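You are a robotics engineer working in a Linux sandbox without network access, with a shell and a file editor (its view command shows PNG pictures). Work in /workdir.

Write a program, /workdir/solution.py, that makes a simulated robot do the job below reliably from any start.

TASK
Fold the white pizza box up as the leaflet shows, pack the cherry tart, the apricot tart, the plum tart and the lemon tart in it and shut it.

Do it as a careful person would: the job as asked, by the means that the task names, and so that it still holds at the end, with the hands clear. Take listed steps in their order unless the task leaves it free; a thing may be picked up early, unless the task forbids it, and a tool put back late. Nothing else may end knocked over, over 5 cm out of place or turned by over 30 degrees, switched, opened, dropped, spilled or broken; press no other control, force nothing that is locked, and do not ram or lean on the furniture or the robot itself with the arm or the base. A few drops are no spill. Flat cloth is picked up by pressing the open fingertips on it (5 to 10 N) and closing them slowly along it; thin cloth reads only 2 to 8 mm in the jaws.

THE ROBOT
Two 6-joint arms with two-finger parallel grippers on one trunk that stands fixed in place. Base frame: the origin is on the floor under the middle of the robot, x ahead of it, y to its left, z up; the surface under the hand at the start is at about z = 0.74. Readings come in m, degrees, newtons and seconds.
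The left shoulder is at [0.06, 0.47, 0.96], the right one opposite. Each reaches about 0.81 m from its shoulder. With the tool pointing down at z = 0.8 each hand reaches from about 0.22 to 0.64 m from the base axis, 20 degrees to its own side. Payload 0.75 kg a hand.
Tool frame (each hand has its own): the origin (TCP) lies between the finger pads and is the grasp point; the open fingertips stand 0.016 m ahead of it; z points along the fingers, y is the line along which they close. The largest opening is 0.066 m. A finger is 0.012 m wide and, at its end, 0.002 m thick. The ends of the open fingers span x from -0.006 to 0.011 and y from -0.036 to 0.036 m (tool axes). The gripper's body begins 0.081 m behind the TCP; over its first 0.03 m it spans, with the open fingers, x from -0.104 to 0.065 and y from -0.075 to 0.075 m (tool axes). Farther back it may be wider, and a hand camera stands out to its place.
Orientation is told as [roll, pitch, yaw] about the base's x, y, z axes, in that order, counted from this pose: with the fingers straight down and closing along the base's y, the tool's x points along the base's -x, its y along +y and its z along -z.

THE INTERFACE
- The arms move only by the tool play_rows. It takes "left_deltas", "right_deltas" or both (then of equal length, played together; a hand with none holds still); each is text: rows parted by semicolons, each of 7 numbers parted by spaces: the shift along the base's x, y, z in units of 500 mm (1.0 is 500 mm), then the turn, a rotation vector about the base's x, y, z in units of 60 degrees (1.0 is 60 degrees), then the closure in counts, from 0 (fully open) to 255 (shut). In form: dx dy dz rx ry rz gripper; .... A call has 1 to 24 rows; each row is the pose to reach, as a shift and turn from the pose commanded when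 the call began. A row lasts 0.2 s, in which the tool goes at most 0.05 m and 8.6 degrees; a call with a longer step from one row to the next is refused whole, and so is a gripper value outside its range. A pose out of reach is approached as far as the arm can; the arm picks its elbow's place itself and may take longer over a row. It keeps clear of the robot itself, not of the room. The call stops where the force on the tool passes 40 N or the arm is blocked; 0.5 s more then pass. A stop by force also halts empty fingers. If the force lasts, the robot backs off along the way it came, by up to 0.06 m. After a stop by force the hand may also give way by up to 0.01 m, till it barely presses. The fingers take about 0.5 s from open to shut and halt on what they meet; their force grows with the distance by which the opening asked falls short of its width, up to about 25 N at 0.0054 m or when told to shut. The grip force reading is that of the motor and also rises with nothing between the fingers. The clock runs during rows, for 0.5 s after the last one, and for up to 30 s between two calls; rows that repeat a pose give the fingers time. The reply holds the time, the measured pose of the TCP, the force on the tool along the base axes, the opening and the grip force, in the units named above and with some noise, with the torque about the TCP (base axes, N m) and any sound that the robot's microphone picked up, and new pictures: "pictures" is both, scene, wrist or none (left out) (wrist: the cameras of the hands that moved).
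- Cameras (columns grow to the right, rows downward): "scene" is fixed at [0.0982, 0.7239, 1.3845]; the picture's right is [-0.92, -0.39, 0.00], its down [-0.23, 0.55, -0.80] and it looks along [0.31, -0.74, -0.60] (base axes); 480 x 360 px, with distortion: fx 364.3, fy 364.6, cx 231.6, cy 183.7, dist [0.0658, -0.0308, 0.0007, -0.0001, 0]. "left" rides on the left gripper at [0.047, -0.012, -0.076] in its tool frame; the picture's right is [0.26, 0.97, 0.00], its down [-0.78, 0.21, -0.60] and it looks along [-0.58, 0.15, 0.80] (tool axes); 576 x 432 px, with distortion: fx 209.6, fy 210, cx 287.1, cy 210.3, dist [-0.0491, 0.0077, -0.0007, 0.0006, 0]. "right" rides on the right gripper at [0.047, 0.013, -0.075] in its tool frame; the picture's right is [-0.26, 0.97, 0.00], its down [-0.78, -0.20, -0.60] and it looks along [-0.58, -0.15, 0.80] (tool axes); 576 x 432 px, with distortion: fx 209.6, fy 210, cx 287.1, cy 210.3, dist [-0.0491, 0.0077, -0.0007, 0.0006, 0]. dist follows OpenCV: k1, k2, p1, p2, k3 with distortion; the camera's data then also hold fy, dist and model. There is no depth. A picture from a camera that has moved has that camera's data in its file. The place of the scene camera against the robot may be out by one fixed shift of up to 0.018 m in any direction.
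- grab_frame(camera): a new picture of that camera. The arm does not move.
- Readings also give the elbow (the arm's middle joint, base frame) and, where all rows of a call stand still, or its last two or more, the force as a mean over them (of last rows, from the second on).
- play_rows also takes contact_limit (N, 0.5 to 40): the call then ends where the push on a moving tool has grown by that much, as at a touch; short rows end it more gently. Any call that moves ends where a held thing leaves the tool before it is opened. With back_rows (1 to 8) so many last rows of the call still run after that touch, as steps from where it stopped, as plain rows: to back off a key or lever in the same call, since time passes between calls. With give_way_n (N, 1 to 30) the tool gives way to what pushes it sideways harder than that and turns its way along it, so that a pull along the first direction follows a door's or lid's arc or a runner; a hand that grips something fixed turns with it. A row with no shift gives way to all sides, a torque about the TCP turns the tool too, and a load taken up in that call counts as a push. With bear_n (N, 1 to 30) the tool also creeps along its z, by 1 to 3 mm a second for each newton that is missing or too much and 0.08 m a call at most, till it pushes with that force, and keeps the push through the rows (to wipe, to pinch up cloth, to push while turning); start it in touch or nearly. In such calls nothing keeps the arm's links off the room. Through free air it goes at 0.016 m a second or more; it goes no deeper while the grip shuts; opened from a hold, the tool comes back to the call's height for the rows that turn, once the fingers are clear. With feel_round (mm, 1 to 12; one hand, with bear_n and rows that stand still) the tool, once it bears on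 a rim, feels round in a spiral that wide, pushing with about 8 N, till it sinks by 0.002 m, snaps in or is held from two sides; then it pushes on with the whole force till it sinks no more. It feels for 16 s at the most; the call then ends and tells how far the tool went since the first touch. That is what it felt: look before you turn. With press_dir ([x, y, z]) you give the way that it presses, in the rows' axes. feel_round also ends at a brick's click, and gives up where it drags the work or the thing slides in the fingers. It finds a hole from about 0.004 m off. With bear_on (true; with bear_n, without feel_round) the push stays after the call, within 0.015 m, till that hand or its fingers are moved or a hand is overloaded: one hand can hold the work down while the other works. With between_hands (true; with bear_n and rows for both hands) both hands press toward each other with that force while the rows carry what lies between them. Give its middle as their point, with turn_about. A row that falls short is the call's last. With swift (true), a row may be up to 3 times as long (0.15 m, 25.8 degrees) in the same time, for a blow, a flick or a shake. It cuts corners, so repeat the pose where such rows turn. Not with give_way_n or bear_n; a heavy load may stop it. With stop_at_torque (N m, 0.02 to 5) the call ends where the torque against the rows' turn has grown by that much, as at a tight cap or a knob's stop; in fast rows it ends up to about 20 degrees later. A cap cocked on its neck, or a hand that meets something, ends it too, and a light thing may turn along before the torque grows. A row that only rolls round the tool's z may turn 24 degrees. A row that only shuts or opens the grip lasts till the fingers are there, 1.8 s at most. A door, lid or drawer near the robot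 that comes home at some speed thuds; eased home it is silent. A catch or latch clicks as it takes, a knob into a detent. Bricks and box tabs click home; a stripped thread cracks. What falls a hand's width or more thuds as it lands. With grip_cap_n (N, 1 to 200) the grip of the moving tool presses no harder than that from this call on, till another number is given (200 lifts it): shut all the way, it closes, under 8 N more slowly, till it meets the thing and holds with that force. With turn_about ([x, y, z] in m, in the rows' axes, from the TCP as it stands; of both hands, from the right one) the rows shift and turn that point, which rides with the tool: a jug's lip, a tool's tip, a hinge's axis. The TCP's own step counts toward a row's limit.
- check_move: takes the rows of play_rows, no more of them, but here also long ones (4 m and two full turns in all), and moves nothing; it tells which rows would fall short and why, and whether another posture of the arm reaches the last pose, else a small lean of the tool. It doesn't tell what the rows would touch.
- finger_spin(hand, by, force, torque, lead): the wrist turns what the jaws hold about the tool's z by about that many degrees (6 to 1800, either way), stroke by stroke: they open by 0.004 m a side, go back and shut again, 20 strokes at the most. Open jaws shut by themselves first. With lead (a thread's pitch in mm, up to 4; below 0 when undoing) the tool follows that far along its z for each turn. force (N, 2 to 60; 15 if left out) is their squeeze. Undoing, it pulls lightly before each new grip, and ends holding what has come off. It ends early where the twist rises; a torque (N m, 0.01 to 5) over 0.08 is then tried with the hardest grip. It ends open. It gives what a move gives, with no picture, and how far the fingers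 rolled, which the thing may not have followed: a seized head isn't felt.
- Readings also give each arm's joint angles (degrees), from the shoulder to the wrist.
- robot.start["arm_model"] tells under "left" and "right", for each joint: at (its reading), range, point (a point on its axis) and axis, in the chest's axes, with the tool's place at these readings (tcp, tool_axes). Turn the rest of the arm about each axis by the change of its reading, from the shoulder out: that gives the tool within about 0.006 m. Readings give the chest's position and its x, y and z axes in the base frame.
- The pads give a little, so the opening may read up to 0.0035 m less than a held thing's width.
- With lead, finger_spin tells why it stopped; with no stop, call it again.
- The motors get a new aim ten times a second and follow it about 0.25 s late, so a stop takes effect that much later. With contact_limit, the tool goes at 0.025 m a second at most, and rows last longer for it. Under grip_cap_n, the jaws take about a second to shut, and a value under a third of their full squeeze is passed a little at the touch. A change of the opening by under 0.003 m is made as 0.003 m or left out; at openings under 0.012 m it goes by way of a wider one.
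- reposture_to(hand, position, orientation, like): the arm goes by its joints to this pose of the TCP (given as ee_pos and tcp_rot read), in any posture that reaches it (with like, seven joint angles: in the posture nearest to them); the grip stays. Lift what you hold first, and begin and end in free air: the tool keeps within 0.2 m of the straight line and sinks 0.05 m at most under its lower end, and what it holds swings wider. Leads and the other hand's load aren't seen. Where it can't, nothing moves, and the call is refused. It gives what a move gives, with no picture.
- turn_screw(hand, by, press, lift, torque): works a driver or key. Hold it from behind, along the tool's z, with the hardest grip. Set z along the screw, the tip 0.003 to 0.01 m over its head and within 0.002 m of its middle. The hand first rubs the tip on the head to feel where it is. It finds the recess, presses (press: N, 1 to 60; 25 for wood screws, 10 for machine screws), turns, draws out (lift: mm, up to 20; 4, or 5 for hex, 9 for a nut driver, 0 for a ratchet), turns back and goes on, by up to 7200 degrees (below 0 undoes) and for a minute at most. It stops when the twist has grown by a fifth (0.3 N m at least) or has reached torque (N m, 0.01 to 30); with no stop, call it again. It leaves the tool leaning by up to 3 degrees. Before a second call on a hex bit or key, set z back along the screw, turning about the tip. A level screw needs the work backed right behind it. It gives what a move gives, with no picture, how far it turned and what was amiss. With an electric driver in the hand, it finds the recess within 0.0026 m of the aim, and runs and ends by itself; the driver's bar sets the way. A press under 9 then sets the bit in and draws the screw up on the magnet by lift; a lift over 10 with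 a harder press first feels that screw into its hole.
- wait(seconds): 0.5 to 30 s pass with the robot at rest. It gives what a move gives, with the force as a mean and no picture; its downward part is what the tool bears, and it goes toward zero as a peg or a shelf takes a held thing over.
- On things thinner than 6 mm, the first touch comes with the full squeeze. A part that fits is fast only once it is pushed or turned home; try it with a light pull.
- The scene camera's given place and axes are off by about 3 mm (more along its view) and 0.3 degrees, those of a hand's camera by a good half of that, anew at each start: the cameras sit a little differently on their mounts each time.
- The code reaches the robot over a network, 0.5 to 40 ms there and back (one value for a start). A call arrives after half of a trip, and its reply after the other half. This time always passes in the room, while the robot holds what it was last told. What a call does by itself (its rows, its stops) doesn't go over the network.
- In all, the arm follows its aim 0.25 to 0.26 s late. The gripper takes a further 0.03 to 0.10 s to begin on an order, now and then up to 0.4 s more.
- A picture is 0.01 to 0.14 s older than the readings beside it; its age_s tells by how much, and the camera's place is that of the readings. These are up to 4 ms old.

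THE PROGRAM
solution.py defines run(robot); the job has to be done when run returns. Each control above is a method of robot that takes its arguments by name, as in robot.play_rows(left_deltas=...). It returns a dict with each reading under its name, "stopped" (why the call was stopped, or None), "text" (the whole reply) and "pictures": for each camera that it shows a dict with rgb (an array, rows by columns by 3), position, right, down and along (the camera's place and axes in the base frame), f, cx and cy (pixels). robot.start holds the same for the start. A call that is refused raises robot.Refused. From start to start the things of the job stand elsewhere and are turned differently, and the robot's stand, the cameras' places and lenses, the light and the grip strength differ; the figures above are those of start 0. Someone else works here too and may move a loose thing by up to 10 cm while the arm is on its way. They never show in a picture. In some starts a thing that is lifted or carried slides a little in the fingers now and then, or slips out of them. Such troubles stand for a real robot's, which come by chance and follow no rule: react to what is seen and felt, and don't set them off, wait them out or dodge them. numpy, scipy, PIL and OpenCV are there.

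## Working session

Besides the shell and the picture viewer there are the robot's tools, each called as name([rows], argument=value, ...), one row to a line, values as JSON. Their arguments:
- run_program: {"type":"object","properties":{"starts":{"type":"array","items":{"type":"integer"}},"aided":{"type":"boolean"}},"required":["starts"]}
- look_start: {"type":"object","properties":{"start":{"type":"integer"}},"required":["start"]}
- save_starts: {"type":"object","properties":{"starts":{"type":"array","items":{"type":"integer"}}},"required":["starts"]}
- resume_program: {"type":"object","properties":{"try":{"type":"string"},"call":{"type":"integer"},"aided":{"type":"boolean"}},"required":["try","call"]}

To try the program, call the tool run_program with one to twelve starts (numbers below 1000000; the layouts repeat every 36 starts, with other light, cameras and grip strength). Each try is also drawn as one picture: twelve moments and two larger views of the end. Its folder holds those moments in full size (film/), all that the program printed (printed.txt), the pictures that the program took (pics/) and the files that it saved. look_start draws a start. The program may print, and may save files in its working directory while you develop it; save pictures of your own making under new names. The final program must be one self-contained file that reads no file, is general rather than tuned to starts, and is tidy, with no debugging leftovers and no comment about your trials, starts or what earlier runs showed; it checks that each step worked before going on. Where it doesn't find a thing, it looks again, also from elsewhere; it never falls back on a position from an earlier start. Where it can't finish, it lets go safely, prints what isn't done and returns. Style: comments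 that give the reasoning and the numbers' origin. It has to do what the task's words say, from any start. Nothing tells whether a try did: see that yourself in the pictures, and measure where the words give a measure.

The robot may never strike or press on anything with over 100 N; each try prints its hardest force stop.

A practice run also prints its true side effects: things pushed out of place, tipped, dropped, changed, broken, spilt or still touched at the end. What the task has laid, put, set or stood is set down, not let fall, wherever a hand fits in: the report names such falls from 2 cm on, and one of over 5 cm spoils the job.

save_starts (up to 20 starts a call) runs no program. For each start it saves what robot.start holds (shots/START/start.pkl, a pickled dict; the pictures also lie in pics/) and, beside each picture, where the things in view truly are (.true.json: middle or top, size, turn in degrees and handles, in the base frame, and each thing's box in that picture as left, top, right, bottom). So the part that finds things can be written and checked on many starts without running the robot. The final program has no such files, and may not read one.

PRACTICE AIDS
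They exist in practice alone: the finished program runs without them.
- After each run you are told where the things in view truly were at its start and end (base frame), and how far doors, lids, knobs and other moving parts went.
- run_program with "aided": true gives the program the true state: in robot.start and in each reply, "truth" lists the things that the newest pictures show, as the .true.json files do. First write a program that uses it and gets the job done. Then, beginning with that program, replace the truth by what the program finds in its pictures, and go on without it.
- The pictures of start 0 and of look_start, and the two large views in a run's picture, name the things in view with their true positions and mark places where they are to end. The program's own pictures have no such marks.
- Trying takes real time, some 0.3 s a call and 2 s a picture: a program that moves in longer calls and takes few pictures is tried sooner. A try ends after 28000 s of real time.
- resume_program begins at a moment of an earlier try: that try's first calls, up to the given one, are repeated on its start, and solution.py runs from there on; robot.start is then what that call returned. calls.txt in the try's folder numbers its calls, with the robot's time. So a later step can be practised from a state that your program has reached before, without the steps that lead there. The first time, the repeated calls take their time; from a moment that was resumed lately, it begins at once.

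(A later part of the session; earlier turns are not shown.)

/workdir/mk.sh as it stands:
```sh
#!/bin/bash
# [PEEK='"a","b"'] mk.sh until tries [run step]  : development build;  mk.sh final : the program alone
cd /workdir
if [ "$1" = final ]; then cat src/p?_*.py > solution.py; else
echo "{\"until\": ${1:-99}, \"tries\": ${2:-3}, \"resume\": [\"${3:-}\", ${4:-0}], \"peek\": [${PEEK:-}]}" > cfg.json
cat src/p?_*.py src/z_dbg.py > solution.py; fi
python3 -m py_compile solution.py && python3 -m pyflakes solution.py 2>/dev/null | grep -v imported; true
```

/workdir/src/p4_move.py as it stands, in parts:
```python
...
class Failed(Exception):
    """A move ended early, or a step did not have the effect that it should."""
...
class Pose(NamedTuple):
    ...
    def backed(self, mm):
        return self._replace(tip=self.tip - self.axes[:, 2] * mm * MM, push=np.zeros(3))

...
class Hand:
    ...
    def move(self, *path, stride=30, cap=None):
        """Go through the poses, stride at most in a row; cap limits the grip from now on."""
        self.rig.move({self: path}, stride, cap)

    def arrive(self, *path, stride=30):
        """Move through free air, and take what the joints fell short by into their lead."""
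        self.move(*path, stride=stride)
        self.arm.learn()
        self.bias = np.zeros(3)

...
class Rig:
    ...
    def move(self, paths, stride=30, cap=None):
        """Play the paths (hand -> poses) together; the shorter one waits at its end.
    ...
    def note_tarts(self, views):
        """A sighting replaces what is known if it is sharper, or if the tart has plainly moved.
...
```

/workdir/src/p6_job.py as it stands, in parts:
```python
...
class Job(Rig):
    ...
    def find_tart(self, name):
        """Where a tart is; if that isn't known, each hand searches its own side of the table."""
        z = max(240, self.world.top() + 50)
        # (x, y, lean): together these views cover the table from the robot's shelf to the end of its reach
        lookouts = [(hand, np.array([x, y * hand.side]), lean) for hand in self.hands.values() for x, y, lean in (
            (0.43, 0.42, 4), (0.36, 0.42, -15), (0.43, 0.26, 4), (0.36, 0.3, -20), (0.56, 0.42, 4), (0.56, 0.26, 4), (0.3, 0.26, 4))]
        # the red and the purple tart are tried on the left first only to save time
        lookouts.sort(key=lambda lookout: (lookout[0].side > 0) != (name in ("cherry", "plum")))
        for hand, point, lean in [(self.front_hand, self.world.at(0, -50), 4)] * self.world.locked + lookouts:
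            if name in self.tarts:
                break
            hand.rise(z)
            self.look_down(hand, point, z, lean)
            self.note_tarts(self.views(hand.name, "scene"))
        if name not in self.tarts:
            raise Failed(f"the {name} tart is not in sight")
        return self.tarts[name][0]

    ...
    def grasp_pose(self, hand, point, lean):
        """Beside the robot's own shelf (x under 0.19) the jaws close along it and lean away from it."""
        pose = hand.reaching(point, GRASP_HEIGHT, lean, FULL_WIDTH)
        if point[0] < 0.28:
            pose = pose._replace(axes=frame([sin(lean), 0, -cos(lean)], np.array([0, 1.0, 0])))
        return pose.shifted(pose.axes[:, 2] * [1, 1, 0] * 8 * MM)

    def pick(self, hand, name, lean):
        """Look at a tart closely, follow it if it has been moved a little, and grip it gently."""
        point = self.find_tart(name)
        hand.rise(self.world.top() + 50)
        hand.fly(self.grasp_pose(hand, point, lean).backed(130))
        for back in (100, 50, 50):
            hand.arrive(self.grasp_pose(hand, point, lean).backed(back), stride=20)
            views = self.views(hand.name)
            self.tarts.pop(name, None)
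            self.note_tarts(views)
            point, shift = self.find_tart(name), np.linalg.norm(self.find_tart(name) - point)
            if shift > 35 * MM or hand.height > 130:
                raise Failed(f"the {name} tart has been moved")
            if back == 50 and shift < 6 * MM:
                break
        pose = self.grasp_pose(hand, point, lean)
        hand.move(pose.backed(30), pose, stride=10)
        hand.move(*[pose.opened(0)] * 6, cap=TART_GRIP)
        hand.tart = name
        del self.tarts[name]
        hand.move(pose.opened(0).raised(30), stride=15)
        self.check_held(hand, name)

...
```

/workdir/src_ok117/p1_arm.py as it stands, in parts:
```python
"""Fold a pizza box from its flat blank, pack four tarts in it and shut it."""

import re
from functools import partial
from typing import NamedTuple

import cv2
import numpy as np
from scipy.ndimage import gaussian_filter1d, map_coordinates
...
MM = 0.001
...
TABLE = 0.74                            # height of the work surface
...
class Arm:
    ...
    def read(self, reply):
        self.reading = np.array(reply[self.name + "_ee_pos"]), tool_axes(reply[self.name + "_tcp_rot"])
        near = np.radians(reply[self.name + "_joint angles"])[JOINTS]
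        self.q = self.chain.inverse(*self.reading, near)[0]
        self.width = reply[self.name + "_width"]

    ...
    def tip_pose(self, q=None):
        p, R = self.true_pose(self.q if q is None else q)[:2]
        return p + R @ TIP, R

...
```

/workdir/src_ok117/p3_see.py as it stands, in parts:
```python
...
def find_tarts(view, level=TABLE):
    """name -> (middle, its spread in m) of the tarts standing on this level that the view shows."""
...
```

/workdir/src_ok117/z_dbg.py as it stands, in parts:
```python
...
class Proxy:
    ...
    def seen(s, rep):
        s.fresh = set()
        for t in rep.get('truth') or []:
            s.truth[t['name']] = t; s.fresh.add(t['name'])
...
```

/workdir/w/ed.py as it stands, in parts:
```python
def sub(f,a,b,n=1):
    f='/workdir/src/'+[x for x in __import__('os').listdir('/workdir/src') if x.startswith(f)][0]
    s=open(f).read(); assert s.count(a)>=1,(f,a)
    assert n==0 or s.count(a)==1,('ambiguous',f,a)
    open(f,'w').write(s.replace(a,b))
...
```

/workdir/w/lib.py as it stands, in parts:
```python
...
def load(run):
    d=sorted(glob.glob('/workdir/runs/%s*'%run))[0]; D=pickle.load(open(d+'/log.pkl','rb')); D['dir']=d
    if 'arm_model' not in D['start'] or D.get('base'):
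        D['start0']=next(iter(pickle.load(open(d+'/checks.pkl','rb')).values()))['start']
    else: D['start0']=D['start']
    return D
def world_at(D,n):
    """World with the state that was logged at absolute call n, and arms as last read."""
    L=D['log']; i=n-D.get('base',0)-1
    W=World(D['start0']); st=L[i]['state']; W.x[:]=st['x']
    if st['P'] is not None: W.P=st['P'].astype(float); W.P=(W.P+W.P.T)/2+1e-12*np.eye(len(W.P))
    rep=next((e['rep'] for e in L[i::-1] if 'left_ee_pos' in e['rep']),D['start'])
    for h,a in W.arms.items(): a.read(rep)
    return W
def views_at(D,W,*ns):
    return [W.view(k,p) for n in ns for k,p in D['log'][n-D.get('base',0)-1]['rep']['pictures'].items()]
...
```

```bash
cd /workdir && cat src/p5_fold.py; cat src/z_dbg.py
```

```text
# ---------------------------------------------------------------------------------------------
# Working on one crease. A crease keeps about 0.63 of the farthest bend that it has had, less
# 10 degrees (measured), so a wall stands upright only after a bend to about 160 degrees.

def springback(farthest):
    return 0.63 * farthest - 10


class Crease:
    """A hand at work across a crease, with one finger inside it and one outside.

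    Places are (inward of the crease, over the table); a positive tilt leans the hand over the box.
    """

    def __init__(self, hand, name, along=0.0):
        self.hand, self.world, self.name = hand, hand.world, name
        _, point, axis, outline = PANELS[name]
        self.out = np.cross(UP, axis)
        self.place = point / MM + np.abs(axis) * along
        self.length = np.median(np.sort((outline - point[:2]) @ self.out[:2])[-2:]) / MM
        self.dip = 2.1                  # how far the outer fingertip reaches down a flat wall's edge
        self.press = 19                 # N on the inner fingertip; the joints' friction reads as up to 20 more
        self.shove = 4 if name == "inner" else 8    # N, see bite; less where the arm would read it as too much

    def outer(self, inward, z, tilt, width=0.0, ask=None, push=(0, 0)):
        """The pose with the outer fingertip at this place; push is (inward, down)."""
        world, out = self.world, self.world.towards(*self.out)
        across = out * cos(tilt) + UP * sin(tilt)
        usual = self.hand.pose(0, 0, 0, crosswise=abs(self.out[0]) > 0.5).axes[:, 1]
        tip = world.at(*self.place[:2], z + self.hand.level) - (out * inward + across * width / 2) * MM
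        return Pose(tip, frame(out * sin(tilt) - UP * cos(tilt), across * np.sign(usual @ out)),
                    width if ask is None else ask, -out * push[0] - UP * push[1])

    def inner(self, inset, rise, tilt, width, ask=None, press=0.0, shove=0.0):
        """The pose with the inner fingertip inset from the crease and rise over the card."""
        return self.outer(inset - width * cos(tilt), CARD / MM + rise + width * sin(tilt), tilt, width, ask, (shove, press))

    def on_wall(self, angle, r, tilt, ask, press=0.0):
        """The pose with the middle of the fingertips r up a wall that stands at this angle."""
        return self.outer(-r * cos(angle), CARD / MM / 2 + r * sin(angle), tilt, 0, ask, (0, press))

    def inner_tip(self):
        """Inset of the inner fingertip and its rise over the card, as read."""
        tip, axes = self.hand.here()[:2]
        across = axes[:, 1] * np.sign(axes[:, 1] @ self.world.towards(*self.out))
        local = self.world.local(tip - across * self.hand.width * MM / 2)
        return (self.place - local) @ self.out, local[2] - self.hand.level - CARD / MM

    def hover(self, angle):
        """Over the crease, with the open fingers either side of the wall's plan."""
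        return self.inner(4, max(25, self.length * sin(angle) + 10), 0, min(self.length + 12, FULL_WIDTH))

    def overlook(self):
        return self.outer(85, 80, 0, 0, FULL_WIDTH)

    def measure(self):
        """The wall's angle. From one place two angles can look alike, so it is seen from two."""
        hand = self.hand
        if hand.height < 90:
            hand.move(self.hover(90), stride=15)
        hand.arrive(self.overlook())
        earlier = hand.rig.views(hand.name)
        hand.arrive(self.hover(90))
        hand.rig.observe(hand.name, earlier=earlier)
        if self.world.doubt(self.name) > 6:
            raise Failed(f"the {self.name} can't be made out")
        return self.world.angle(self.name)

    def seat(self, angle, tilt, inset):
        """Set the inner fingertip by the crease and bring the outer finger up to the wall's edge."""
        hand, span = self.hand, self.length * cos(angle) + 3 * sin(angle) + inset
        wide, aim = self.length + 12, inset + 2
        hand.arrive(self.inner(aim, 12, tilt, span, wide), stride=15)
        hand.move(self.inner(aim, 0, tilt, span, wide, 6), stride=4, cap=FULL_GRIP)
        hand.level = np.clip(hand.level + self.inner_tip()[1], -6, 6)
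        # pressed so lightly, the box slides until the edge and the crease just fit between the fingers
        hand.move(self.inner(aim, 0, tilt, span, span + 5, 6), *[self.inner(aim, 0, tilt, span, span, 6)] * 2, stride=6)
        return self.inner_tip()[0], span

    def bite(self, angle, farthest=52):
        """Pinch a low wall between its edge and its crease and tilt the hand, so that the outer
        finger takes the edge along by friction. Friction also has to keep the inner fingertip
        from sliding under that grip; an inward shove hands part of this over to the table.
        Press and shove ease off with the tilt, to stay under the force stop."""
        hand, start, press = self.hand, -self.dip / self.length / DEG, self.press
        inset, span = self.seat(angle, start, -2)
        self.world.expect(self.name, angle + 24, 14)
        hand.move(self.inner(inset, 0, start, span, span, press), stride=6)
        hand.move(*[self.inner(inset, 0, start, span, 0, press)] * 2, cap=11)
        inset, reached = self.inner_tip()[0], 0
        slid = 0.6 * span < hand.width < span - 4
        # A new crease resists most at about 20 degrees, with 0.24 N m. A wall that slopes
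        # already needs less friction, and may rise between the jaws and let them close.
        caps, shove, least = ((13, 16, 16, 16), self.shove, span - 8) if angle < 12 else ((12, 12, 13, 13), 4, 8)
        for tilt, cap, ease in zip((9, 18, 28, farthest), caps, (0, 0, 1, 4)):
            if hand.width > least:
                hand.move(self.inner(inset, 0, tilt, hand.width, 0, press - ease, shove - ease), stride=6, cap=cap)
                reached = tilt if hand.width > least else reached
        if reached < 25:
            self.shove = min(self.shove + 3, 11)
        # Too deep, the outer fingertip stands on the table and the inner one, unloaded, slides;
        # too shallow, the outer one misses the edge.
        if reached < 18 and angle < 4:
            self.dip = np.clip(self.dip + (-0.6 if slid else 0.4), 0.7, 3)
        if hand.width < (least if reached < 25 else min(least, span / 2)):
            return hand.withdraw()
        width, inset, wide = hand.width, self.inner_tip()[0], self.length + 10
        tilt = min(springback(angle + farthest), 35)
        hand.move(*[self.inner(inset, 0, farthest, width + 2, width + 4, 12)] * 2, self.inner(inset, 0, tilt + 5, width + 4, press=9),
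                  self.inner(inset + 1, 2, tilt, width + 4), *[self.inner(inset + 3, 3, tilt, wide)] * 2, stride=8)
        hand.move(self.inner(inset + 3, 6, 0, wide), self.hover(40), stride=12)

    def stand_up(self, angle, tilt):
        """Shut the jaws on a wall that slopes enough to rise between them, then tilt it farther."""
        hand = self.hand
        inset, span = self.seat(angle, 0, 2)
        self.world.expect(self.name, (angle + springback(86 + tilt)) / 2 + 5, 15)
        hand.move(self.inner(inset, 0, 0, span, span, self.press), stride=6, cap=20)
        hand.move(*[self.inner(inset - 2, 0, 0, width, width - 3, self.press - 3) for width in np.linspace(span, 3, 10)],
                  *[self.inner(inset - 2, 0, 0, 2, 0, self.press - 3)] * 2, stride=6)
        self.check_grip()
        inset, back = self.inner_tip()[0], springback(86 + tilt) - 77
        hand.move(self.inner(inset + 1, 0, tilt, 2, 0, 12), stride=10, cap=FULL_GRIP)
        hand.move(self.inner(inset, 0, back, 2, 0, 5), self.inner(inset + 4, 3, back, 14, 24),
                  self.on_wall(back + 83, self.length + 12, back, 24), stride=10)

    def overbend(self, angle):
        """Take the wall half way up, where the gripper's body clears the box at a tilt of 56."""
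        hand, r = self.hand, self.length / 2 + 1
        tilt = min(angle - 77, 0)
        hand.move(self.on_wall(angle + 4, self.length + 12, tilt, 24), self.on_wall(angle + 4, r, tilt, 24), stride=10, cap=FULL_GRIP)
        self.world.expect(self.name, 75, 13)
        hand.move(*[self.on_wall(angle + 6, r, tilt, 0)] * 3)
        self.check_grip()
        hand.move(*[self.on_wall(85 + t, r, t, 0, 8) for t in (0, 8, 16, 24, 32, 40, 48, 52, 56, 56)], stride=10)
        hand.move(*[self.on_wall(85 + t, r, t, 0, 8) for t in (45, 30, 15, 0)], self.on_wall(78, r, -7, 0), stride=12)
        hand.move(*[self.on_wall(78, r, -7, 24)] * 2, self.on_wall(82, self.length + 12, -7, 24), stride=15)

    def fold_over(self):
        """Pin the card with the inner fingertip, just beyond the wall's reach, and shut the outer
        finger on the wall until it lies almost flat. So nothing pushes the box along."""
        hand = self.hand

        def at(width, press):
            # at these tilts the wall's edge rolls on the outer finger without sliding, until the
            # fingertip takes over, 28 mm up the wall; at the least width the wall lies at 163 degrees
            tilt = np.interp(width, (17.6, 25.4, 35, 48, 63), (27.4, 38.4, 39.8, 34.4, 25))
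            return self.inner(self.length + 2, 0, tilt, width, press=press)

        hand.arrive(at(FULL_WIDTH, 0).raised(45), at(FULL_WIDTH, 0).raised(25), stride=20)
        hand.move(at(FULL_WIDTH, 0).raised(10), stride=10, cap=FULL_GRIP)
        self.world.expect(self.name, 85, 13)
        hand.move(at(FULL_WIDTH, 6), at(FULL_WIDTH, self.press - 3), stride=4)
        hand.move(*[at(width, self.press - 3) for width in (*np.linspace(63, 17.6, 16), 17.6, 17.6)], stride=6)
        hand.move(at(25, 9), at(33, 7), at(42, 5), at(52, 4), at(FULL_WIDTH, 2), at(FULL_WIDTH, 0).raised(4), stride=8)
        hand.move(at(FULL_WIDTH, 0).raised(35), stride=15)

    def check_grip(self):
        if not 1.2 < self.hand.width < 5:
            raise Failed(f"the {self.name} is not between the fingers")

    def set_to(self, rest):
        """Bend the wall in stages, each chosen by the angle seen, until it rests at this angle."""
        hand = self.hand
        hand.fly(self.overlook().raised(30))
        # A press near the table's edge would tip the box, and the robot's shelf is in the way there.
        # After a setback the box has just been placed as well as can be.
        overbent, start, nearest = False, self.world.at(0, 0), max(hand.rig.edge + 0.012, 0.3)
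        if hand.rig.setbacks:
            nearest = min(nearest, self.world.at(*self.place[:2])[0] - 5 * MM)
        for _ in range(12):
            angle = self.measure()
            if angle >= rest:
                return hand.rise(100)
            if np.linalg.norm(self.world.at(0, 0) - start) > 22 * MM or self.world.at(*self.place[:2])[0] < nearest:
                raise Failed("the box has slid from its station")
            try:
                if angle < 30:
                    self.bite(max(angle, 0), 52 if rest > 20 else 41)
                elif angle < 58:
                    self.stand_up(angle, 48 if rest > 50 else 10)
                elif rest < 80 or angle < (68 if overbent else 74):
                    self.overbend(angle)
                    overbent = True
                else:
                    self.fold_over()
            except Failed as trouble:
                print(f"While bending the {self.name}: {trouble}.")
                if "force" in str(trouble):
                    self.press, self.shove = max(self.press - 1.5, 13), max(self.shove - 3, 0)
                hand.withdraw()
                hand.fly(self.overlook().raised(30))
        raise Failed(f"the {self.name} does not stay up")


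def swing_ear(hand, end, s, start, farthest, rest):
    """Swing an ear in with the shut fingers, half way up it, until it rests at this angle."""
    world, name = hand.world, named(end + " ear", s)
    e, r, lean = (-1, 43, 25) if end == "front" else (1, 38, -32)

    def at(angle, r=r):
        hinge = 91.5 + 25 / np.tan(world.angle(named("side", s)) * DEG)
        return hand.pose(s * (hinge - r * sin(angle)), e * (93.2 + r * cos(angle)), 22.5, lean)

    for _ in range(3):
        if world.doubt(name) < 6 and world.angle(name) >= rest:
            return
        first = min(start, world.angle(name) - 32)
        hand.move(at(first, r + 4).raised(55), at(first, r + 4))
        world.expect(name, 60, 25)
        hand.move(*[at(a) for a in np.linspace(first + 15, farthest, 11)], stride=12)
        hand.arrive(*[at(a) for a in np.linspace(farthest, 50, 6)], at(50).raised(55), at(75, 20).raised(60), stride=20)
        hand.rig.observe(hand.name)
        farthest += 3
    if world.doubt(name) > 6 or world.angle(name) < rest:
        raise Failed(f"the {name} does not stay in")


class Hem(Crease):
    """The front wall with its narrow top and its inner wall, which fold over the front ears.
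    The other hand pins the floor meanwhile."""

    def __init__(self, hand):
        super().__init__(hand, "front")

    @staticmethod
    def along(angle):
        return np.array([-cos(angle), sin(angle)])

    def on_inner(self, wall, top, hem, d):
        """The place d along the inner wall; hem is the sum of the top's and the inner wall's angles."""
        return 48 * self.along(wall) + 6.8 * self.along(wall + top) + d * self.along(wall + hem)

    def crease_top(self):
        """Slide the jaws over the lifted inner wall up to the narrow top, bend that by 110
        degrees, and with the same grip lift the front wall far enough for a finger to go under."""
        hand, world, at = self.hand, self.world, self.outer
        wall, top, inner = map(world.angle, ("front", "top", "inner"))
        edge, high = self.on_inner(wall, top, top + inner, 47.6)
        low, tilt = max(high - 12, 5), max(wall + top + inner, 35) - 90
        hand.move(at(edge - 20, low + 65, -20, 30), cap=FULL_GRIP)
        hand.arrive(at(edge - 16, low + 15, tilt, 30), stride=20)
        hand.rig.observe(hand.name, slid=0.5)
        hand.guide(at(edge - 14, low + 1, tilt, 30), gain=(0.8, 0.8))
        hand.guide(at(edge - 12, low, tilt, 30), at(edge + 7, max(low - 10, 5), tilt, 30))
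        for name, angle, spread in (("front", 15, 12.5), ("top", 35, 25), ("inner", 12, 6)):
            world.expect(name, angle, spread)
        hand.guide(at(-57, 17, -52, 30, push=(2, -2)))
        # the fingertips have to end on the top, which lies 48 to 55 mm from the front wall's foot
        for opening in (16, 5, 5, 5):
            hand.guide(self.on_wall(26, 51, -50, opening, -2))
            if opening == 5 and abs(np.linalg.norm((world.local(hand.here().tip) - self.place - UP * (hand.level + 1.4))[1:]) - 51) < 1:
                break
        hand.guide(*[self.on_wall(26, 51, -50, 0, -2)] * 3, gain=(0, 0))
        self.check_grip()
        hand.guide(at(-48, 14, -20, 2, 0, (-1, 3)), at(-48.5, 6, 10, 2, 0, (0, 5)), at(-48, 4, 35, 2, 0, (0, 7)), gain=(0, 0))
        self.check_grip()

        def lifted(angle, force, ask=0):
            return at(-48.5 * cos(angle), 2.5 + 48.5 * sin(angle), min(angle - 20, 15), 2, ask, (force * sin(angle), -force * cos(angle)))

        hand.guide(at(-48.5, 4, -10, 2, 0, (0, 3)), gain=(0, 0))
        hand.bias = hand.bias / 2
        hand.guide(*[lifted(angle, min(angle / 4, 4)) for angle in range(10, 51, 10)])
        free = lifted(25, 0, 24)
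        hand.guide(lifted(35, 0), lifted(25, 0), free, free, gain=(0, 0))
        # from straight above the inner wall would be seen edge-on
        hand.arrive(at(-60, 100, 5, 2, 24), at(-100, 110, -20, FULL_WIDTH), stride=15)
        self.world.expect("front", 23, 6)

    def clasp(self, wall, hem, r, push, d=36):
        """The pose with the outer fingertip r up the front wall and the inner one d along the inner wall."""
        top = np.interp(hem, (66, 100, 130, 160, 180), (59, 83, 92, 95, 75))   # its share, as measured
        inner = self.on_inner(wall, top, hem, d) - 1.4 * self.along(wall + hem + 90)
        outer = (inner[1] if r is None else r) * self.along(wall) - 1.4 * self.along(wall + 90)
        gap = inner - outer
        return self.outer(outer[0], outer[1] + 1.4, -np.arctan2(gap[1], gap[0]) / DEG, np.linalg.norm(gap), push=push)

    def roll_over(self):
        """Raise the front wall with the lower finger, fold the hem over with the upper one, and
        go down astride it until the inner wall stands on the floor."""
        hand, at, clasp = self.hand, self.outer, self.clasp

        def arc(angle):
            return at(-40 * cos(angle) - 1.4 * sin(angle), 1.4 + 40 * sin(angle) - 1.4 * cos(angle), -62, FULL_WIDTH,
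                      push=(4.2 * sin(angle), -4.2 * cos(angle)))

        hand.move(at(-100, 110, -20, FULL_WIDTH), cap=FULL_GRIP)
        hand.arrive(at(-110, 44, -62, FULL_WIDTH), stride=20)
        hand.guide(at(-76, 25, -62, FULL_WIDTH), at(-58, 14, -62, FULL_WIDTH), at(-38, 10, -62, FULL_WIDTH), gain=(0, 0.5))
        for name, angle, spread in (("front", 55, 20), ("top", 62, 8), ("inner", 50, 28)):
            self.world.expect(name, angle, spread)
        for angles in (range(24, 61, 6), (66, 72), (76, 80)):
            hand.guide(*map(arc, angles), gain=(0.8, 0.5))
        # The hem bears on the ears and so draws the sides upright, but it also pushes the ears
        # inward, where they would prop it. Eased once, it lets them spring back.
        for stretch in ([(80, 40, (4, 0))] * 3 + [(80, 66, (4, 0))], [(82, 75, (2, 3)), (82, 85, (2, 3))],
                        [(84, 92, (0, 5)), (84, 100, (0, 5)), (86, 108, (0, 6))],
                        [(86, 100, (2, 2)), (86, 90, (2, 2)), (86, 80, (4, 0)), (86, 70, (4, 0))],
                        [(86, 85, (2, 3)), (87, 92, (0, 5)), (87, 100, (0, 5)), (87, 108, (0, 5))]):
            hand.guide(*[clasp(wall, hem, 39, push) for wall, hem, push in stretch], gain=(0.6, 0))
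        hand.guide(clasp(89, 119, None, (0, 6)), clasp(89, 125, None, (0, 6)), stride=5, gain=(0.5, 0))
        # The tabs meet the floor at 158 degrees; till then the fingers slide down easily.
        for hem, d in ((138, 37), (148, 42), (153, 46), (154, 47)):
            pose = clasp(89, hem, None, (0, 2), d)
            # opened for a moment, lest the robot take that slide for a lost grip and stop
            hand.guide(*[pose.opened(hand.width + 5)] * 2 * (hem == 148), pose, stride=5, gain=(0.4, 0.6))
        # Scraping the tabs over the floor takes about all of the grip, even this low down. If they
        # stick, a roll of the hand lifts the inner wall a little, and the arm helps to push.
        for roll, outward in ((0, 0), (8, 3), (11, 6), (11, 6)):
            if hand.width > 12:
                hand.guide(*[at(-1.5, hand.height, tilt, 9, 0, (-outward, 0)) for tilt in (0, -roll, -roll, -roll, 0, 0)], gain=(0, 0))

    def lock(self):
        """With the hem pinched: ease the grip, so that the tabs can drop, and draw them down."""
        hand = self.hand
        if not 6.5 < hand.width < 12:
            raise Failed("the hem is not folded between the fingers")
        for name, angle in (("front", 89.5), ("top", 80), ("inner", 100)):
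            self.world.expect(name, angle, 4)
        for s in SIDES:
            self.world.expect(named("side", s), 88.7, 1)
            self.world.expect(named("front ear", s), 89.5, 1)
        pose = hand.here()
        for cap in (13, 7, 5, 4):
            hand.move(*[pose] * 3, cap=cap)
        for down in (1.5, 3, 4):
            if hand.rig.clicks < 2:
                hand.move(*[pose.raised(-down).pressing(3)] * 3, stride=4)
        pose = hand.here().opened(24)
        hand.move(pose, pose, pose.raised(60), stride=15, cap=FULL_GRIP)

    def press_home(self):
        """Press on the top, with the fingertips across it lest they wedge into a crease. More
        than about 20 N there would tip the box."""
        hand = self.hand
        pose = hand.pose(0, -93, 52.5, opening=30, crosswise=True)
        hand.fly(pose.raised(55))
        hand.arrive(pose.raised(12))
        hand.rig.observe(hand.name)
        pose = hand.pose(0, -93, 52.5, opening=30, crosswise=True)
        hand.move(pose.raised(3), pose.pressing(6), *[pose.pressing(14)] * 2, stride=4)
        hand.move(pose, pose.raised(50), stride=15)
        hand.move(pose.raised(65).shifted(self.world.towards(0, -0.09)))


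# ======== development only ========
import sys, pickle, time, traceback, os, glob, json, copy
np.set_printoptions(precision=1, suppress=True, linewidth=220)
CFG = json.load(open('/workdir/cfg.json'))
TRUE = {'front': 'front wall', 'top': 'wall top', 'inner': 'inner wall', 'back': 'back wall', 'lid': 'lid', 'flap': 'lid flap'}
def true_name(n, sense):
    if n in TRUE: return 'white pizza box ' + TRUE[n]
    lr = 'right' if (n[-1] == '+') == (sense > 0) else 'left'
    return 'white pizza box %s %s' % (lr, n[:-1].replace('wing', 'lid wing'))
def short(n): return n.replace('front ear', 'fe').replace('back ear', 'be')
class Proxy:
    def __init__(s, robot):
        s._r = robot; s.start = robot.start; s.Refused = robot.Refused; s.log = []; s.truth = {}; s.job = None; s.base = 0; s.pics = 0
        s.time = robot.start.get('time', 0); s.last = robot.start; s.seen(robot.start)
    def seen(s, rep):
        s.fresh = set()
        for t in rep.get('truth') or []:
            s.truth[t['name']] = t; s.fresh.add(t['name'])
    def n(s): return s.base + len(s.log)
    def __getattr__(s, name):
        def call(**kw):
            where = [f.name for f in traceback.extract_stack()[:-1] if f.name not in ('move', 'play', 'call', 'arrive', 'guide', 'views', '<listcomp>', 'prepared', 'attempt', 'run', '<lambda>', 'dbg_observe')][-2:]
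            try: rep = getattr(s._r, name)(**kw)
            except Exception as e:
                s.log.append({'name': name, 'args': kw, 'rep': {}, 'refused': str(e), 'tag': where[-1]}); print('REFUSED', name, str(e)[:300]); raise
            s.log.append({'name': name, 'args': kw, 'rep': rep, 'tag': '/'.join(where)})
            W = s.job.world
            s.log[-1]['state'] = dict(x=W.x.copy(), P=W.P.astype(np.float32) if rep.get('pictures') else None, level={h: s.job.hands[h].level for h in HANDS}, goal={h: a.goal.copy() for h, a in W.arms.items()})
            if rep.get('pictures'): s.seen(rep); s.pics += 1
            if 'left_ee_pos' in rep: s.last = rep
            if rep.get('stopped'): print(s.n(), 'STOPPED', where, rep['stopped'][:110])
            for line in rep.get('text', '').split('\n'):
                if 'heard' in line.lower() or 'reach' in line: print(s.n(), 'TEXT', where, line[:200])
            if name == 'play_rows' and where[-1] in CFG.get('peek', []):
                cam = 'right' if 'right_deltas' in kw else 'left'
                pic = s._r.grab_frame(camera='right' if where[-1] == 'tuck_flap' else cam); s.log.append({'name': 'grab_frame', 'args': {}, 'rep': pic, 'tag': 'peek', 'state': s.log[-1]['state']}); s.seen(pic)
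                print(s.n() - 1, 'peek', where[-1], 'w%.1f f%.1f' % (rep[cam + '_width'] / MM, rep[cam + '_finger_force']), ' '.join('%s=%.0f' % (short(n), a) for n, a in true_angles(s).items() if true_name(n, W.sense) in s.fresh and a > 3 and not (W.locked and n in LOCKED_FOLDS)), np.array(s.truth.get('white pizza box wall top', {}).get('centre', [0, 0]))[:2] / MM)
            return rep
        return call
def true_angles(P):
    return {n: P.truth[true_name(n, P.job.world.sense)]['now'] for n in NAMES[1:] if true_name(n, P.job.world.sense) in P.truth}
def state_text(P, before):
    W = P.job.world; b = P.truth.get('white pizza box'); A = true_angles(P); txt = 'box %.0f %.0f %.1f' % (*W.x[PLACE][:2] / MM, W.x[YAW] / DEG)
    if b: txt += ' err %.1f %.1f %.1f' % (*(W.x[PLACE][:2] - b['centre'][:2]) / MM, (W.x[YAW] / DEG - b['yaw'] + 180) % 360 - 180)
    for k, n in enumerate(NAMES[1:], 1):
        if before[k] > 3.5 or n in A and abs(A[n] - W.angle(n)) > 4:
            txt += ' %s=%.1f~%.0f' % (short(n), W.angle(n), W.doubt(n)) + ('(%s%.1f)' % ('' if true_name(n, W.sense) in P.fresh else '?', A[n]) if n in A else '')
    return txt
_fit = World.fit
def dbg_fit(self, views):
    before = np.sqrt(np.diag(self.P)[FOLDS]) / DEG; q = _fit(self, views); P = PROXY
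    print(P.n(), ' ', P.log[-1]['tag'] if P.log else '', ''.join(v.arm.name[0] if v.arm else 's' for v in views), 'q%.2f' % q, state_text(P, before), 'play %.2f' % max(np.abs(a.errors[PLAY]).max() / DEG for a in self.arms.values()))
    return q
World.fit = dbg_fit
_sight = World.sight_fingertips
def dbg_sight(self, view):
    e = view.arm.errors[EYE_SHIFT].copy(); ok = _sight(self, view); print('   tips', view.arm.name, ok, e / MM, '->', view.arm.errors[EYE_SHIFT] / MM); return ok
World.sight_fingertips = dbg_sight
def run(robot):
    global PROXY
    sys.stdout = open('out.txt', 'w', buffering=1); t0 = time.time()
    P = PROXY = Proxy(robot); checks = {}; first = 0
    if 'arm_model' not in robot.start or robot.start.get('time', 0) > 0:
        run_dir, first = CFG['resume']
        c = pickle.load(open(sorted(glob.glob('/workdir/runs/%s*' % run_dir))[0] + '/checks.pkl', 'rb'))[first]
        P.start = c['start']; job = Job(P); P.base = c['call']; P.truth = {**c['truth'], **P.truth}
        job.world.x[:], job.world.P = c['x'], c['P']
        for k in ('tarts', 'clicks', 'packed'): setattr(job, k, c[k])
        for h, hand in job.hands.items():
            hand.level, hand.bias = c['hands'][h][:2]; hand.pin = c['hands'][h][2] if len(c['hands'][h]) > 2 else round(-c['arms'][h]['push'][2])
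            for k, v in c['arms'][h].items(): setattr(hand.arm, k, v)
        start = c['start']; job.edge = c.get('edge', 0.0); job.sides_raised = first > 4
        if job.clicks and first > 7: job.world.lock()
    else:
        job = Job(P); start = {k: v for k, v in robot.start.items() if k != 'pictures'}
    P.job = job
    try:
        for k, (what, step) in enumerate(job.steps()):
            if k < first: continue
            checks[k] = copy.deepcopy(dict(call=P.n(), start=start, x=job.world.x, P=job.world.P, tarts=job.tarts, clicks=job.clicks, packed=job.packed, edge=job.edge, truth=P.truth,
                hands={h: (v.level, v.bias, v.pin) for h, v in job.hands.items()}, arms={h: {f: getattr(a, f) for f in ('goal', 'sent', 'way', 'trim', 'opening', 'push', 'q', 'reading', 'width')} for h, a in job.world.arms.items()}))
            print('== STEP', k, what, 'call', P.n(), 't%.0f' % P.last.get('time', 0), 'real %.0f' % (time.time() - t0), 'level %.1f %.1f' % tuple(h.level for h in job.hands.values()), 'edge %.3f' % job.edge if k == 2 else '')
            if k >= CFG['until']: break
            if not job.attempt(what, step, CFG['tries']): print('GAVE UP'); break
        else:
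            print('DONE', P.n(), 'pics', P.pics, 'real %.0f' % (time.time() - t0), {short(n): round(a) for n, a in true_angles(P).items()}); job.finish()
    except Exception: print(traceback.format_exc())
    finally:
        pickle.dump({'start': robot.start, 'log': P.log, 'base': P.base}, open('log.pkl', 'wb')); pickle.dump(checks, open('checks.pkl', 'wb'))
```

```bash
cd /workdir && cat w/ed.py; cat w/mv.py | head -40; cat w/sum.sh; ls runs | tail -5; ls runs/117_start21* | head -20; df -h /workdir | tail -1; nproc
```

```text
def sub(f,a,b,n=1):
    f='/workdir/src/'+[x for x in __import__('os').listdir('/workdir/src') if x.startswith(f)][0]
    s=open(f).read(); assert s.count(a)>=1,(f,a)
    assert n==0 or s.count(a)==1,('ambiguous',f,a)
    open(f,'w').write(s.replace(a,b))
def between(f,a,b,new):
    f='/workdir/src/'+[x for x in __import__('os').listdir('/workdir/src') if x.startswith(f)][0]
    s=open(f).read(); i=s.index(a); j=s.index(b,i+1) if b else len(s); open(f,'w').write(s[:i]+new+s[j:])
exec(open('/workdir/w/lib.py').read())
# mv.py RUN... : when tarts moved without being held
for run in sys.argv[1:]:
    D=load(run); last={}
    for t in D['start'].get('truth') or []:
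        if 'tart' in t['name']: last[t['name']]=(0,np.array(t['centre']))
    for i,e in enumerate(D['log']):
        n=D['base']+i+1
        for t in (e['rep'].get('truth') or []) if e['rep'].get('pictures') else []:
            if 'tart' in t['name']:
                c=np.array(t['centre'])
                if t['name'] in last:
                    m,p=last[t['name']]; d=np.linalg.norm(c-p)/MM
                    tags=[x['tag'].split('/')[-1] for x in D['log'][m:n]]
                    if d>3 and 'put' not in tags and c[2]<0.76: print(run,t['name'],m,n,'moved %.0f'%d,(p/MM).round(),(c/MM).round(),list(dict.fromkeys(tags))[-6:])
                last[t['name']]=(n,c)
#!/bin/bash
# sum.sh RUN : troubles and ends of all tries of a run
cd /workdir; for d in runs/$1*; do echo "## $d"; grep -E "While|DONE|GAVE|Error|STOPPED|REFUSED" $d/out.txt | grep -v "left the tool\|While.*force on the tool" | sed "s/stopped in row//; s/the force on the tool passed its limit at/F/; s/(the readings.*//; s/'side-'.*//" | cut -c1-140 | uniq -c | head -${2:-12}; done
117_start31
117_start32
117_start33
117_start34
118_start30
calls.txt
checks.pkl
film
film.png
log.pkl
out.txt
pics
printed.txt
solution.py
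/dev/vda        252G   11G   71G  14% /
2
```

```bash
cd /workdir && cat w/lib.py && ./mk.sh 99 10 && cat > w/looks.py <<'EOF'
exec(open('/workdir/w/lib.py').read())
for run in sys.argv[1:]:
    D=load(run); out=[]; prev=None
    for i,e in enumerate(D['log']):
        if e['name']=='grab_frame' and e['tag'].endswith('pick'):
            n=D['base']+i+1
            W,vs=views_at(D,[n]) if False else (None,None)
            print(run,n,e['tag'],list(e['rep']['pictures']))
    break
EOF
python3 w/looks.py 117_start21 | head -20
```

```text
import glob,pickle,json,time,sys
src=''.join(open(f).read() for f in sorted(glob.glob('/workdir/src/p[1-6]_*.py')))
exec(compile(src,'parts','exec'))
np.set_printoptions(precision=2, suppress=True, linewidth=200)
def shot(s):
    S=pickle.load(open(f'/workdir/shots/{s}/start.pkl','rb')); T={}
    for f in glob.glob(f'/workdir/shots/{s}/pics/*.true.json'):
        for t in json.load(open(f))['things']: T[t['name']]=t
    return S,T
def load(run):
    d=sorted(glob.glob('/workdir/runs/%s*'%run))[0]; D=pickle.load(open(d+'/log.pkl','rb')); D['dir']=d
    if 'arm_model' not in D['start'] or D.get('base'):
        D['start0']=next(iter(pickle.load(open(d+'/checks.pkl','rb')).values()))['start']
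    else: D['start0']=D['start']
    return D
def world_at(D,n):
    """World with the state that was logged at absolute call n, and arms as last read."""
    L=D['log']; i=n-D.get('base',0)-1
    W=World(D['start0']); st=L[i]['state']; W.x[:]=st['x']
    if st['P'] is not None: W.P=st['P'].astype(float); W.P=(W.P+W.P.T)/2+1e-12*np.eye(len(W.P))
    rep=next((e['rep'] for e in L[i::-1] if 'left_ee_pos' in e['rep']),D['start'])
    for h,a in W.arms.items(): a.read(rep)
    return W
def views_at(D,W,*ns):
    return [W.view(k,p) for n in ns for k,p in D['log'][n-D.get('base',0)-1]['rep']['pictures'].items()]
def draw(W,v,sc=2,frames=None):
    im=(255*(np.clip(v.rgb,0,255)/255)**0.75).astype(np.uint8)[:,:,::-1]; im=cv2.resize(im,None,fx=sc,fy=sc,interpolation=cv2.INTER_CUBIC)
    m=W.marks_in(v,frames or W.frames(),np.ones(len(MARK_PANEL),bool))
    for p,c,b,s in zip(m['pixels'],m['clear'],m['band'],m['sure']):
        cv2.circle(im,tuple(np.round((p+0.5)*sc-0.5).astype(int)),1,(0,255,0) if c else (0,128,255) if b else (255,0,255) if s else (255,128,0),-1)
    return im
117_start21 15 clear_space/pick ['left']
117_start21 17 clear_space/pick ['left']
117_start21 558 pack/pick ['left']
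117_start21 560 pack/pick ['left']
117_start21 575 pack/pick ['right']
117_start21 577 pack/pick ['right']
117_start21 591 pack/pick ['left']
117_start21 593 pack/pick ['left']
117_start21 609 pack/pick ['right']
117_start21 611 pack/pick ['right']
117_start21 630 pack/pick ['right']
117_start21 632 pack/pick ['right']
```

```bash
cd /workdir && cat > w/looks.py <<'EOF'
exec(open('/workdir/w/lib.py').read())
for run in sys.argv[1:]:
    D=load(run); out=[]; prev=None
    for i,e in enumerate(D['log']):
        if e['name']=='grab_frame' and e['tag'].endswith('pick'):
            n=D['base']+i+1
            W=world_at(D,n); v=views_at(D,W,n)[0]; f=find_tarts(v)
            tip=v.arm.tip_pose()[0]
            if not f: out.append('none'); continue
            name=min(f,key=lambda k:np.linalg.norm(f[k][0]-tip[:2]))
            T={t['name']:t for t in e['rep'].get('truth') or []}
            tr=[t for k,t in T.items() if k.startswith(name)]
            err=(f[name][0]-tr[0]['centre'][:2])/MM if tr else np.zeros(2)
            sh=np.linalg.norm(f[name][0]-prev[1])/MM if prev and prev[0]==name and n-prev[2]<4 else -1
            out.append('%s z%.0f e%.1f%s'%(name[:2],(tip[2]-TABLE)/MM,np.linalg.norm(err),' s%.1f'%sh if sh>=0 else '')); prev=name,f[name][0],n
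    print(run,' | '.join(o for o in out if ' s' in o or o=='none'))
EOF
python3 w/looks.py 117_start16 117_start19 117_start20 117_start21 117_start24 117_start28 117_start30 117_start31 117_start32 117_start33 117_start34
```

```text
117_start16 ch z59 e3.0 s0.7 | ap z57 e2.8 s0.4 | pl z57 e2.1 s0.6 | le z58 e3.2 s0.5 | ch z59 e3.6 s1.1 | ap z57 e3.8 s0.2 | pl z59 e2.0 s0.7 | le z60 e4.1 s0.5
117_start19 ch z59 e5.1 s0.4 | ap z57 e3.5 s0.9 | le z57 e3.5 s0.9 | ch z56 e7.0 s0.4 | ap z60 e3.8 s0.4 | pl z59 e7.8 s0.1 | le z61 e3.6 s0.1
117_start20 ch z59 e4.2 s0.3 | ap z59 e7.1 s1.1 | pl z57 e4.2 s0.2 | le z57 e6.5 s0.8 | ch z58 e2.7 s0.6 | ap z60 e7.8 s0.5 | pl z59 e3.1 s1.0 | le z60 e8.2 s0.3
117_start21 pl z58 e4.8 s0.5 | ch z56 e5.6 s0.8 | ap z59 e6.6 s0.2 | pl z60 e5.6 s0.6 | le z60 e5.0 s0.9 | le z58 e7.3 s0.4
117_start24 ch z58 e5.9 s0.5 | ap z58 e1.8 s0.3 | pl z58 e5.7 s0.4 | ch z53 e8.4 s1.3 | ap z59 e2.0 s1.1 | pl z61 e8.4 s0.7 | le z59 e2.1 s0.2
117_start28 ap z58 e2.4 s0.2 | ch z58 e2.3 s0.4 | ap z60 e2.5 s0.4 | pl z59 e2.4 s0.3 | le z60 e3.8 s0.5
117_start30 ch z59 e3.8 s0.9 | ap z58 e6.5 s83.9 | ap z58 e5.9 s0.5 | le z57 e6.0 s0.3 | ch z59 e1.7 s0.4 | ap z61 e5.4 s0.5 | pl z60 e3.0 s0.5 | le z61 e5.4 s0.4
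117_start31 ch z58 e4.6 s0.5 | ap z59 e6.0 s0.2 | pl z58 e2.6 s0.3 | ch z57 e3.9 s0.6 | ap z59 e7.7 s0.8 | pl z59 e2.9 s1.1 | le z60 e7.0 s0.1
117_start32 ap z56 e3.0 s0.5 | pl z58 e5.6 s0.3 | le z58 e2.6 s0.5 | ch z56 e4.8 s0.1 | ap z58 e2.8 s0.1 | pl z57 e2.9 s76.4 | pl z57 e3.1 s0.9 | pl z57 e3.8 s0.5 | le z58 e2.4 s0.2
117_start33 ap z57 e4.3 s0.9 | le z59 e5.5 s0.7 | ch z58 e4.0 s0.7 | ap z59 e2.8 s0.4 | pl z57 e4.0 s0.3 | le z60 e1.9 s0.3
117_start34 ap z58 e2.1 s0.7 | pl z59 e4.3 s0.2 | le z57 e4.0 s0.7 | ch z57 e2.5 s0.5 | ap z61 e2.7 s0.6 | pl z58 e2.5 s1.0 | le z62 e2.7 s53.7 | le z59 e3.2 s0.3 | le z59 e3.3 s0.8
```

```bash
cd /workdir && python3 - <<'EOF'
exec(open('w/ed.py').read())
sub('p6','''        for back in (100, 50, 50):
            hand.arrive(self.grasp_pose(hand, point, lean).backed(back), stride=20)
            views = self.views(hand.name)
            self.tarts.pop(name, None)
            self.note_tarts(views)
            point, shift = self.find_tart(name), np.linalg.norm(self.find_tart(name) - point)
            if shift > 35 * MM or hand.height > 130:
                raise Failed(f"the {name} tart has been moved")
            if back == 50 and shift < 6 * MM:
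                break
        pose = self.grasp_pose(hand, point, lean)
        hand.move(pose.backed(30), pose, stride=10)
''','''        # The last look is from just over the tart, and has to agree with the one before:
        # the open jaws clear the cup by only 5 mm a side.
        for back in (100, 55, 35, 35, 35):
            hand.arrive(self.grasp_pose(hand, point, lean).backed(back), stride=20)
            views = self.views(hand.name)
            self.tarts.pop(name, None)
            self.note_tarts(views)
            point, shift = self.find_tart(name), np.linalg.norm(self.find_tart(name) - point)
            if back == 35 and shift < 3 * MM or shift > 35 * MM or hand.height > 130:
                break
        if shift > 3 * MM or hand.height > 130:
            raise Failed(f"the {name} tart has been moved")
        pose = self.grasp_pose(hand, point, lean)
        hand.move(pose.backed(22), pose, stride=10)
''')
sub('p6','''        lookouts = [(hand, np.array([x, y * hand.side]), lean) for hand in self.hands.values() for x, y, lean in (
            (0.43, 0.42, 4), (0.36, 0.42, -15), (0.43, 0.26, 4), (0.36, 0.3, -20), (0.56, 0.42, 4), (0.56, 0.26, 4), (0.3, 0.26, 4))]
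        # the red and the purple tart are tried on the left first only to save time
        lookouts.sort(key=lambda lookout: (lookout[0].side > 0) != (name in ("cherry", "plum")))
''','''        places = (0.43, 0.42, 4), (0.36, 0.42, -15), (0.43, 0.26, 4), (0.36, 0.3, -20), (0.56, 0.42, 4), (0.56, 0.26, 4), (0.3, 0.26, 4)
        lookouts = [(hand, np.array([x, y * hand.side]), lean) for x, y, lean in places for hand in self.hands.values()]
''')
sub('p1','''"""Fold a pizza box from its flat blank, pack four tarts in it and shut it."""
''','''"""Fold a pizza box from its flat blank, pack four tarts in it and shut it.

The arms are soft and truly stand some millimetres from where they are read. So their errors are
learnt from the card's edges in the pictures, together with the place of the box and the angle of
each fold. Every step is checked by sight, by the opening of the jaws or by sound. After one that
has failed the hands let go, the box is looked for anew, and the step goes on from what is seen.
"""
''')
EOF
./mk.sh 3 10
```

```text
(no output)
```

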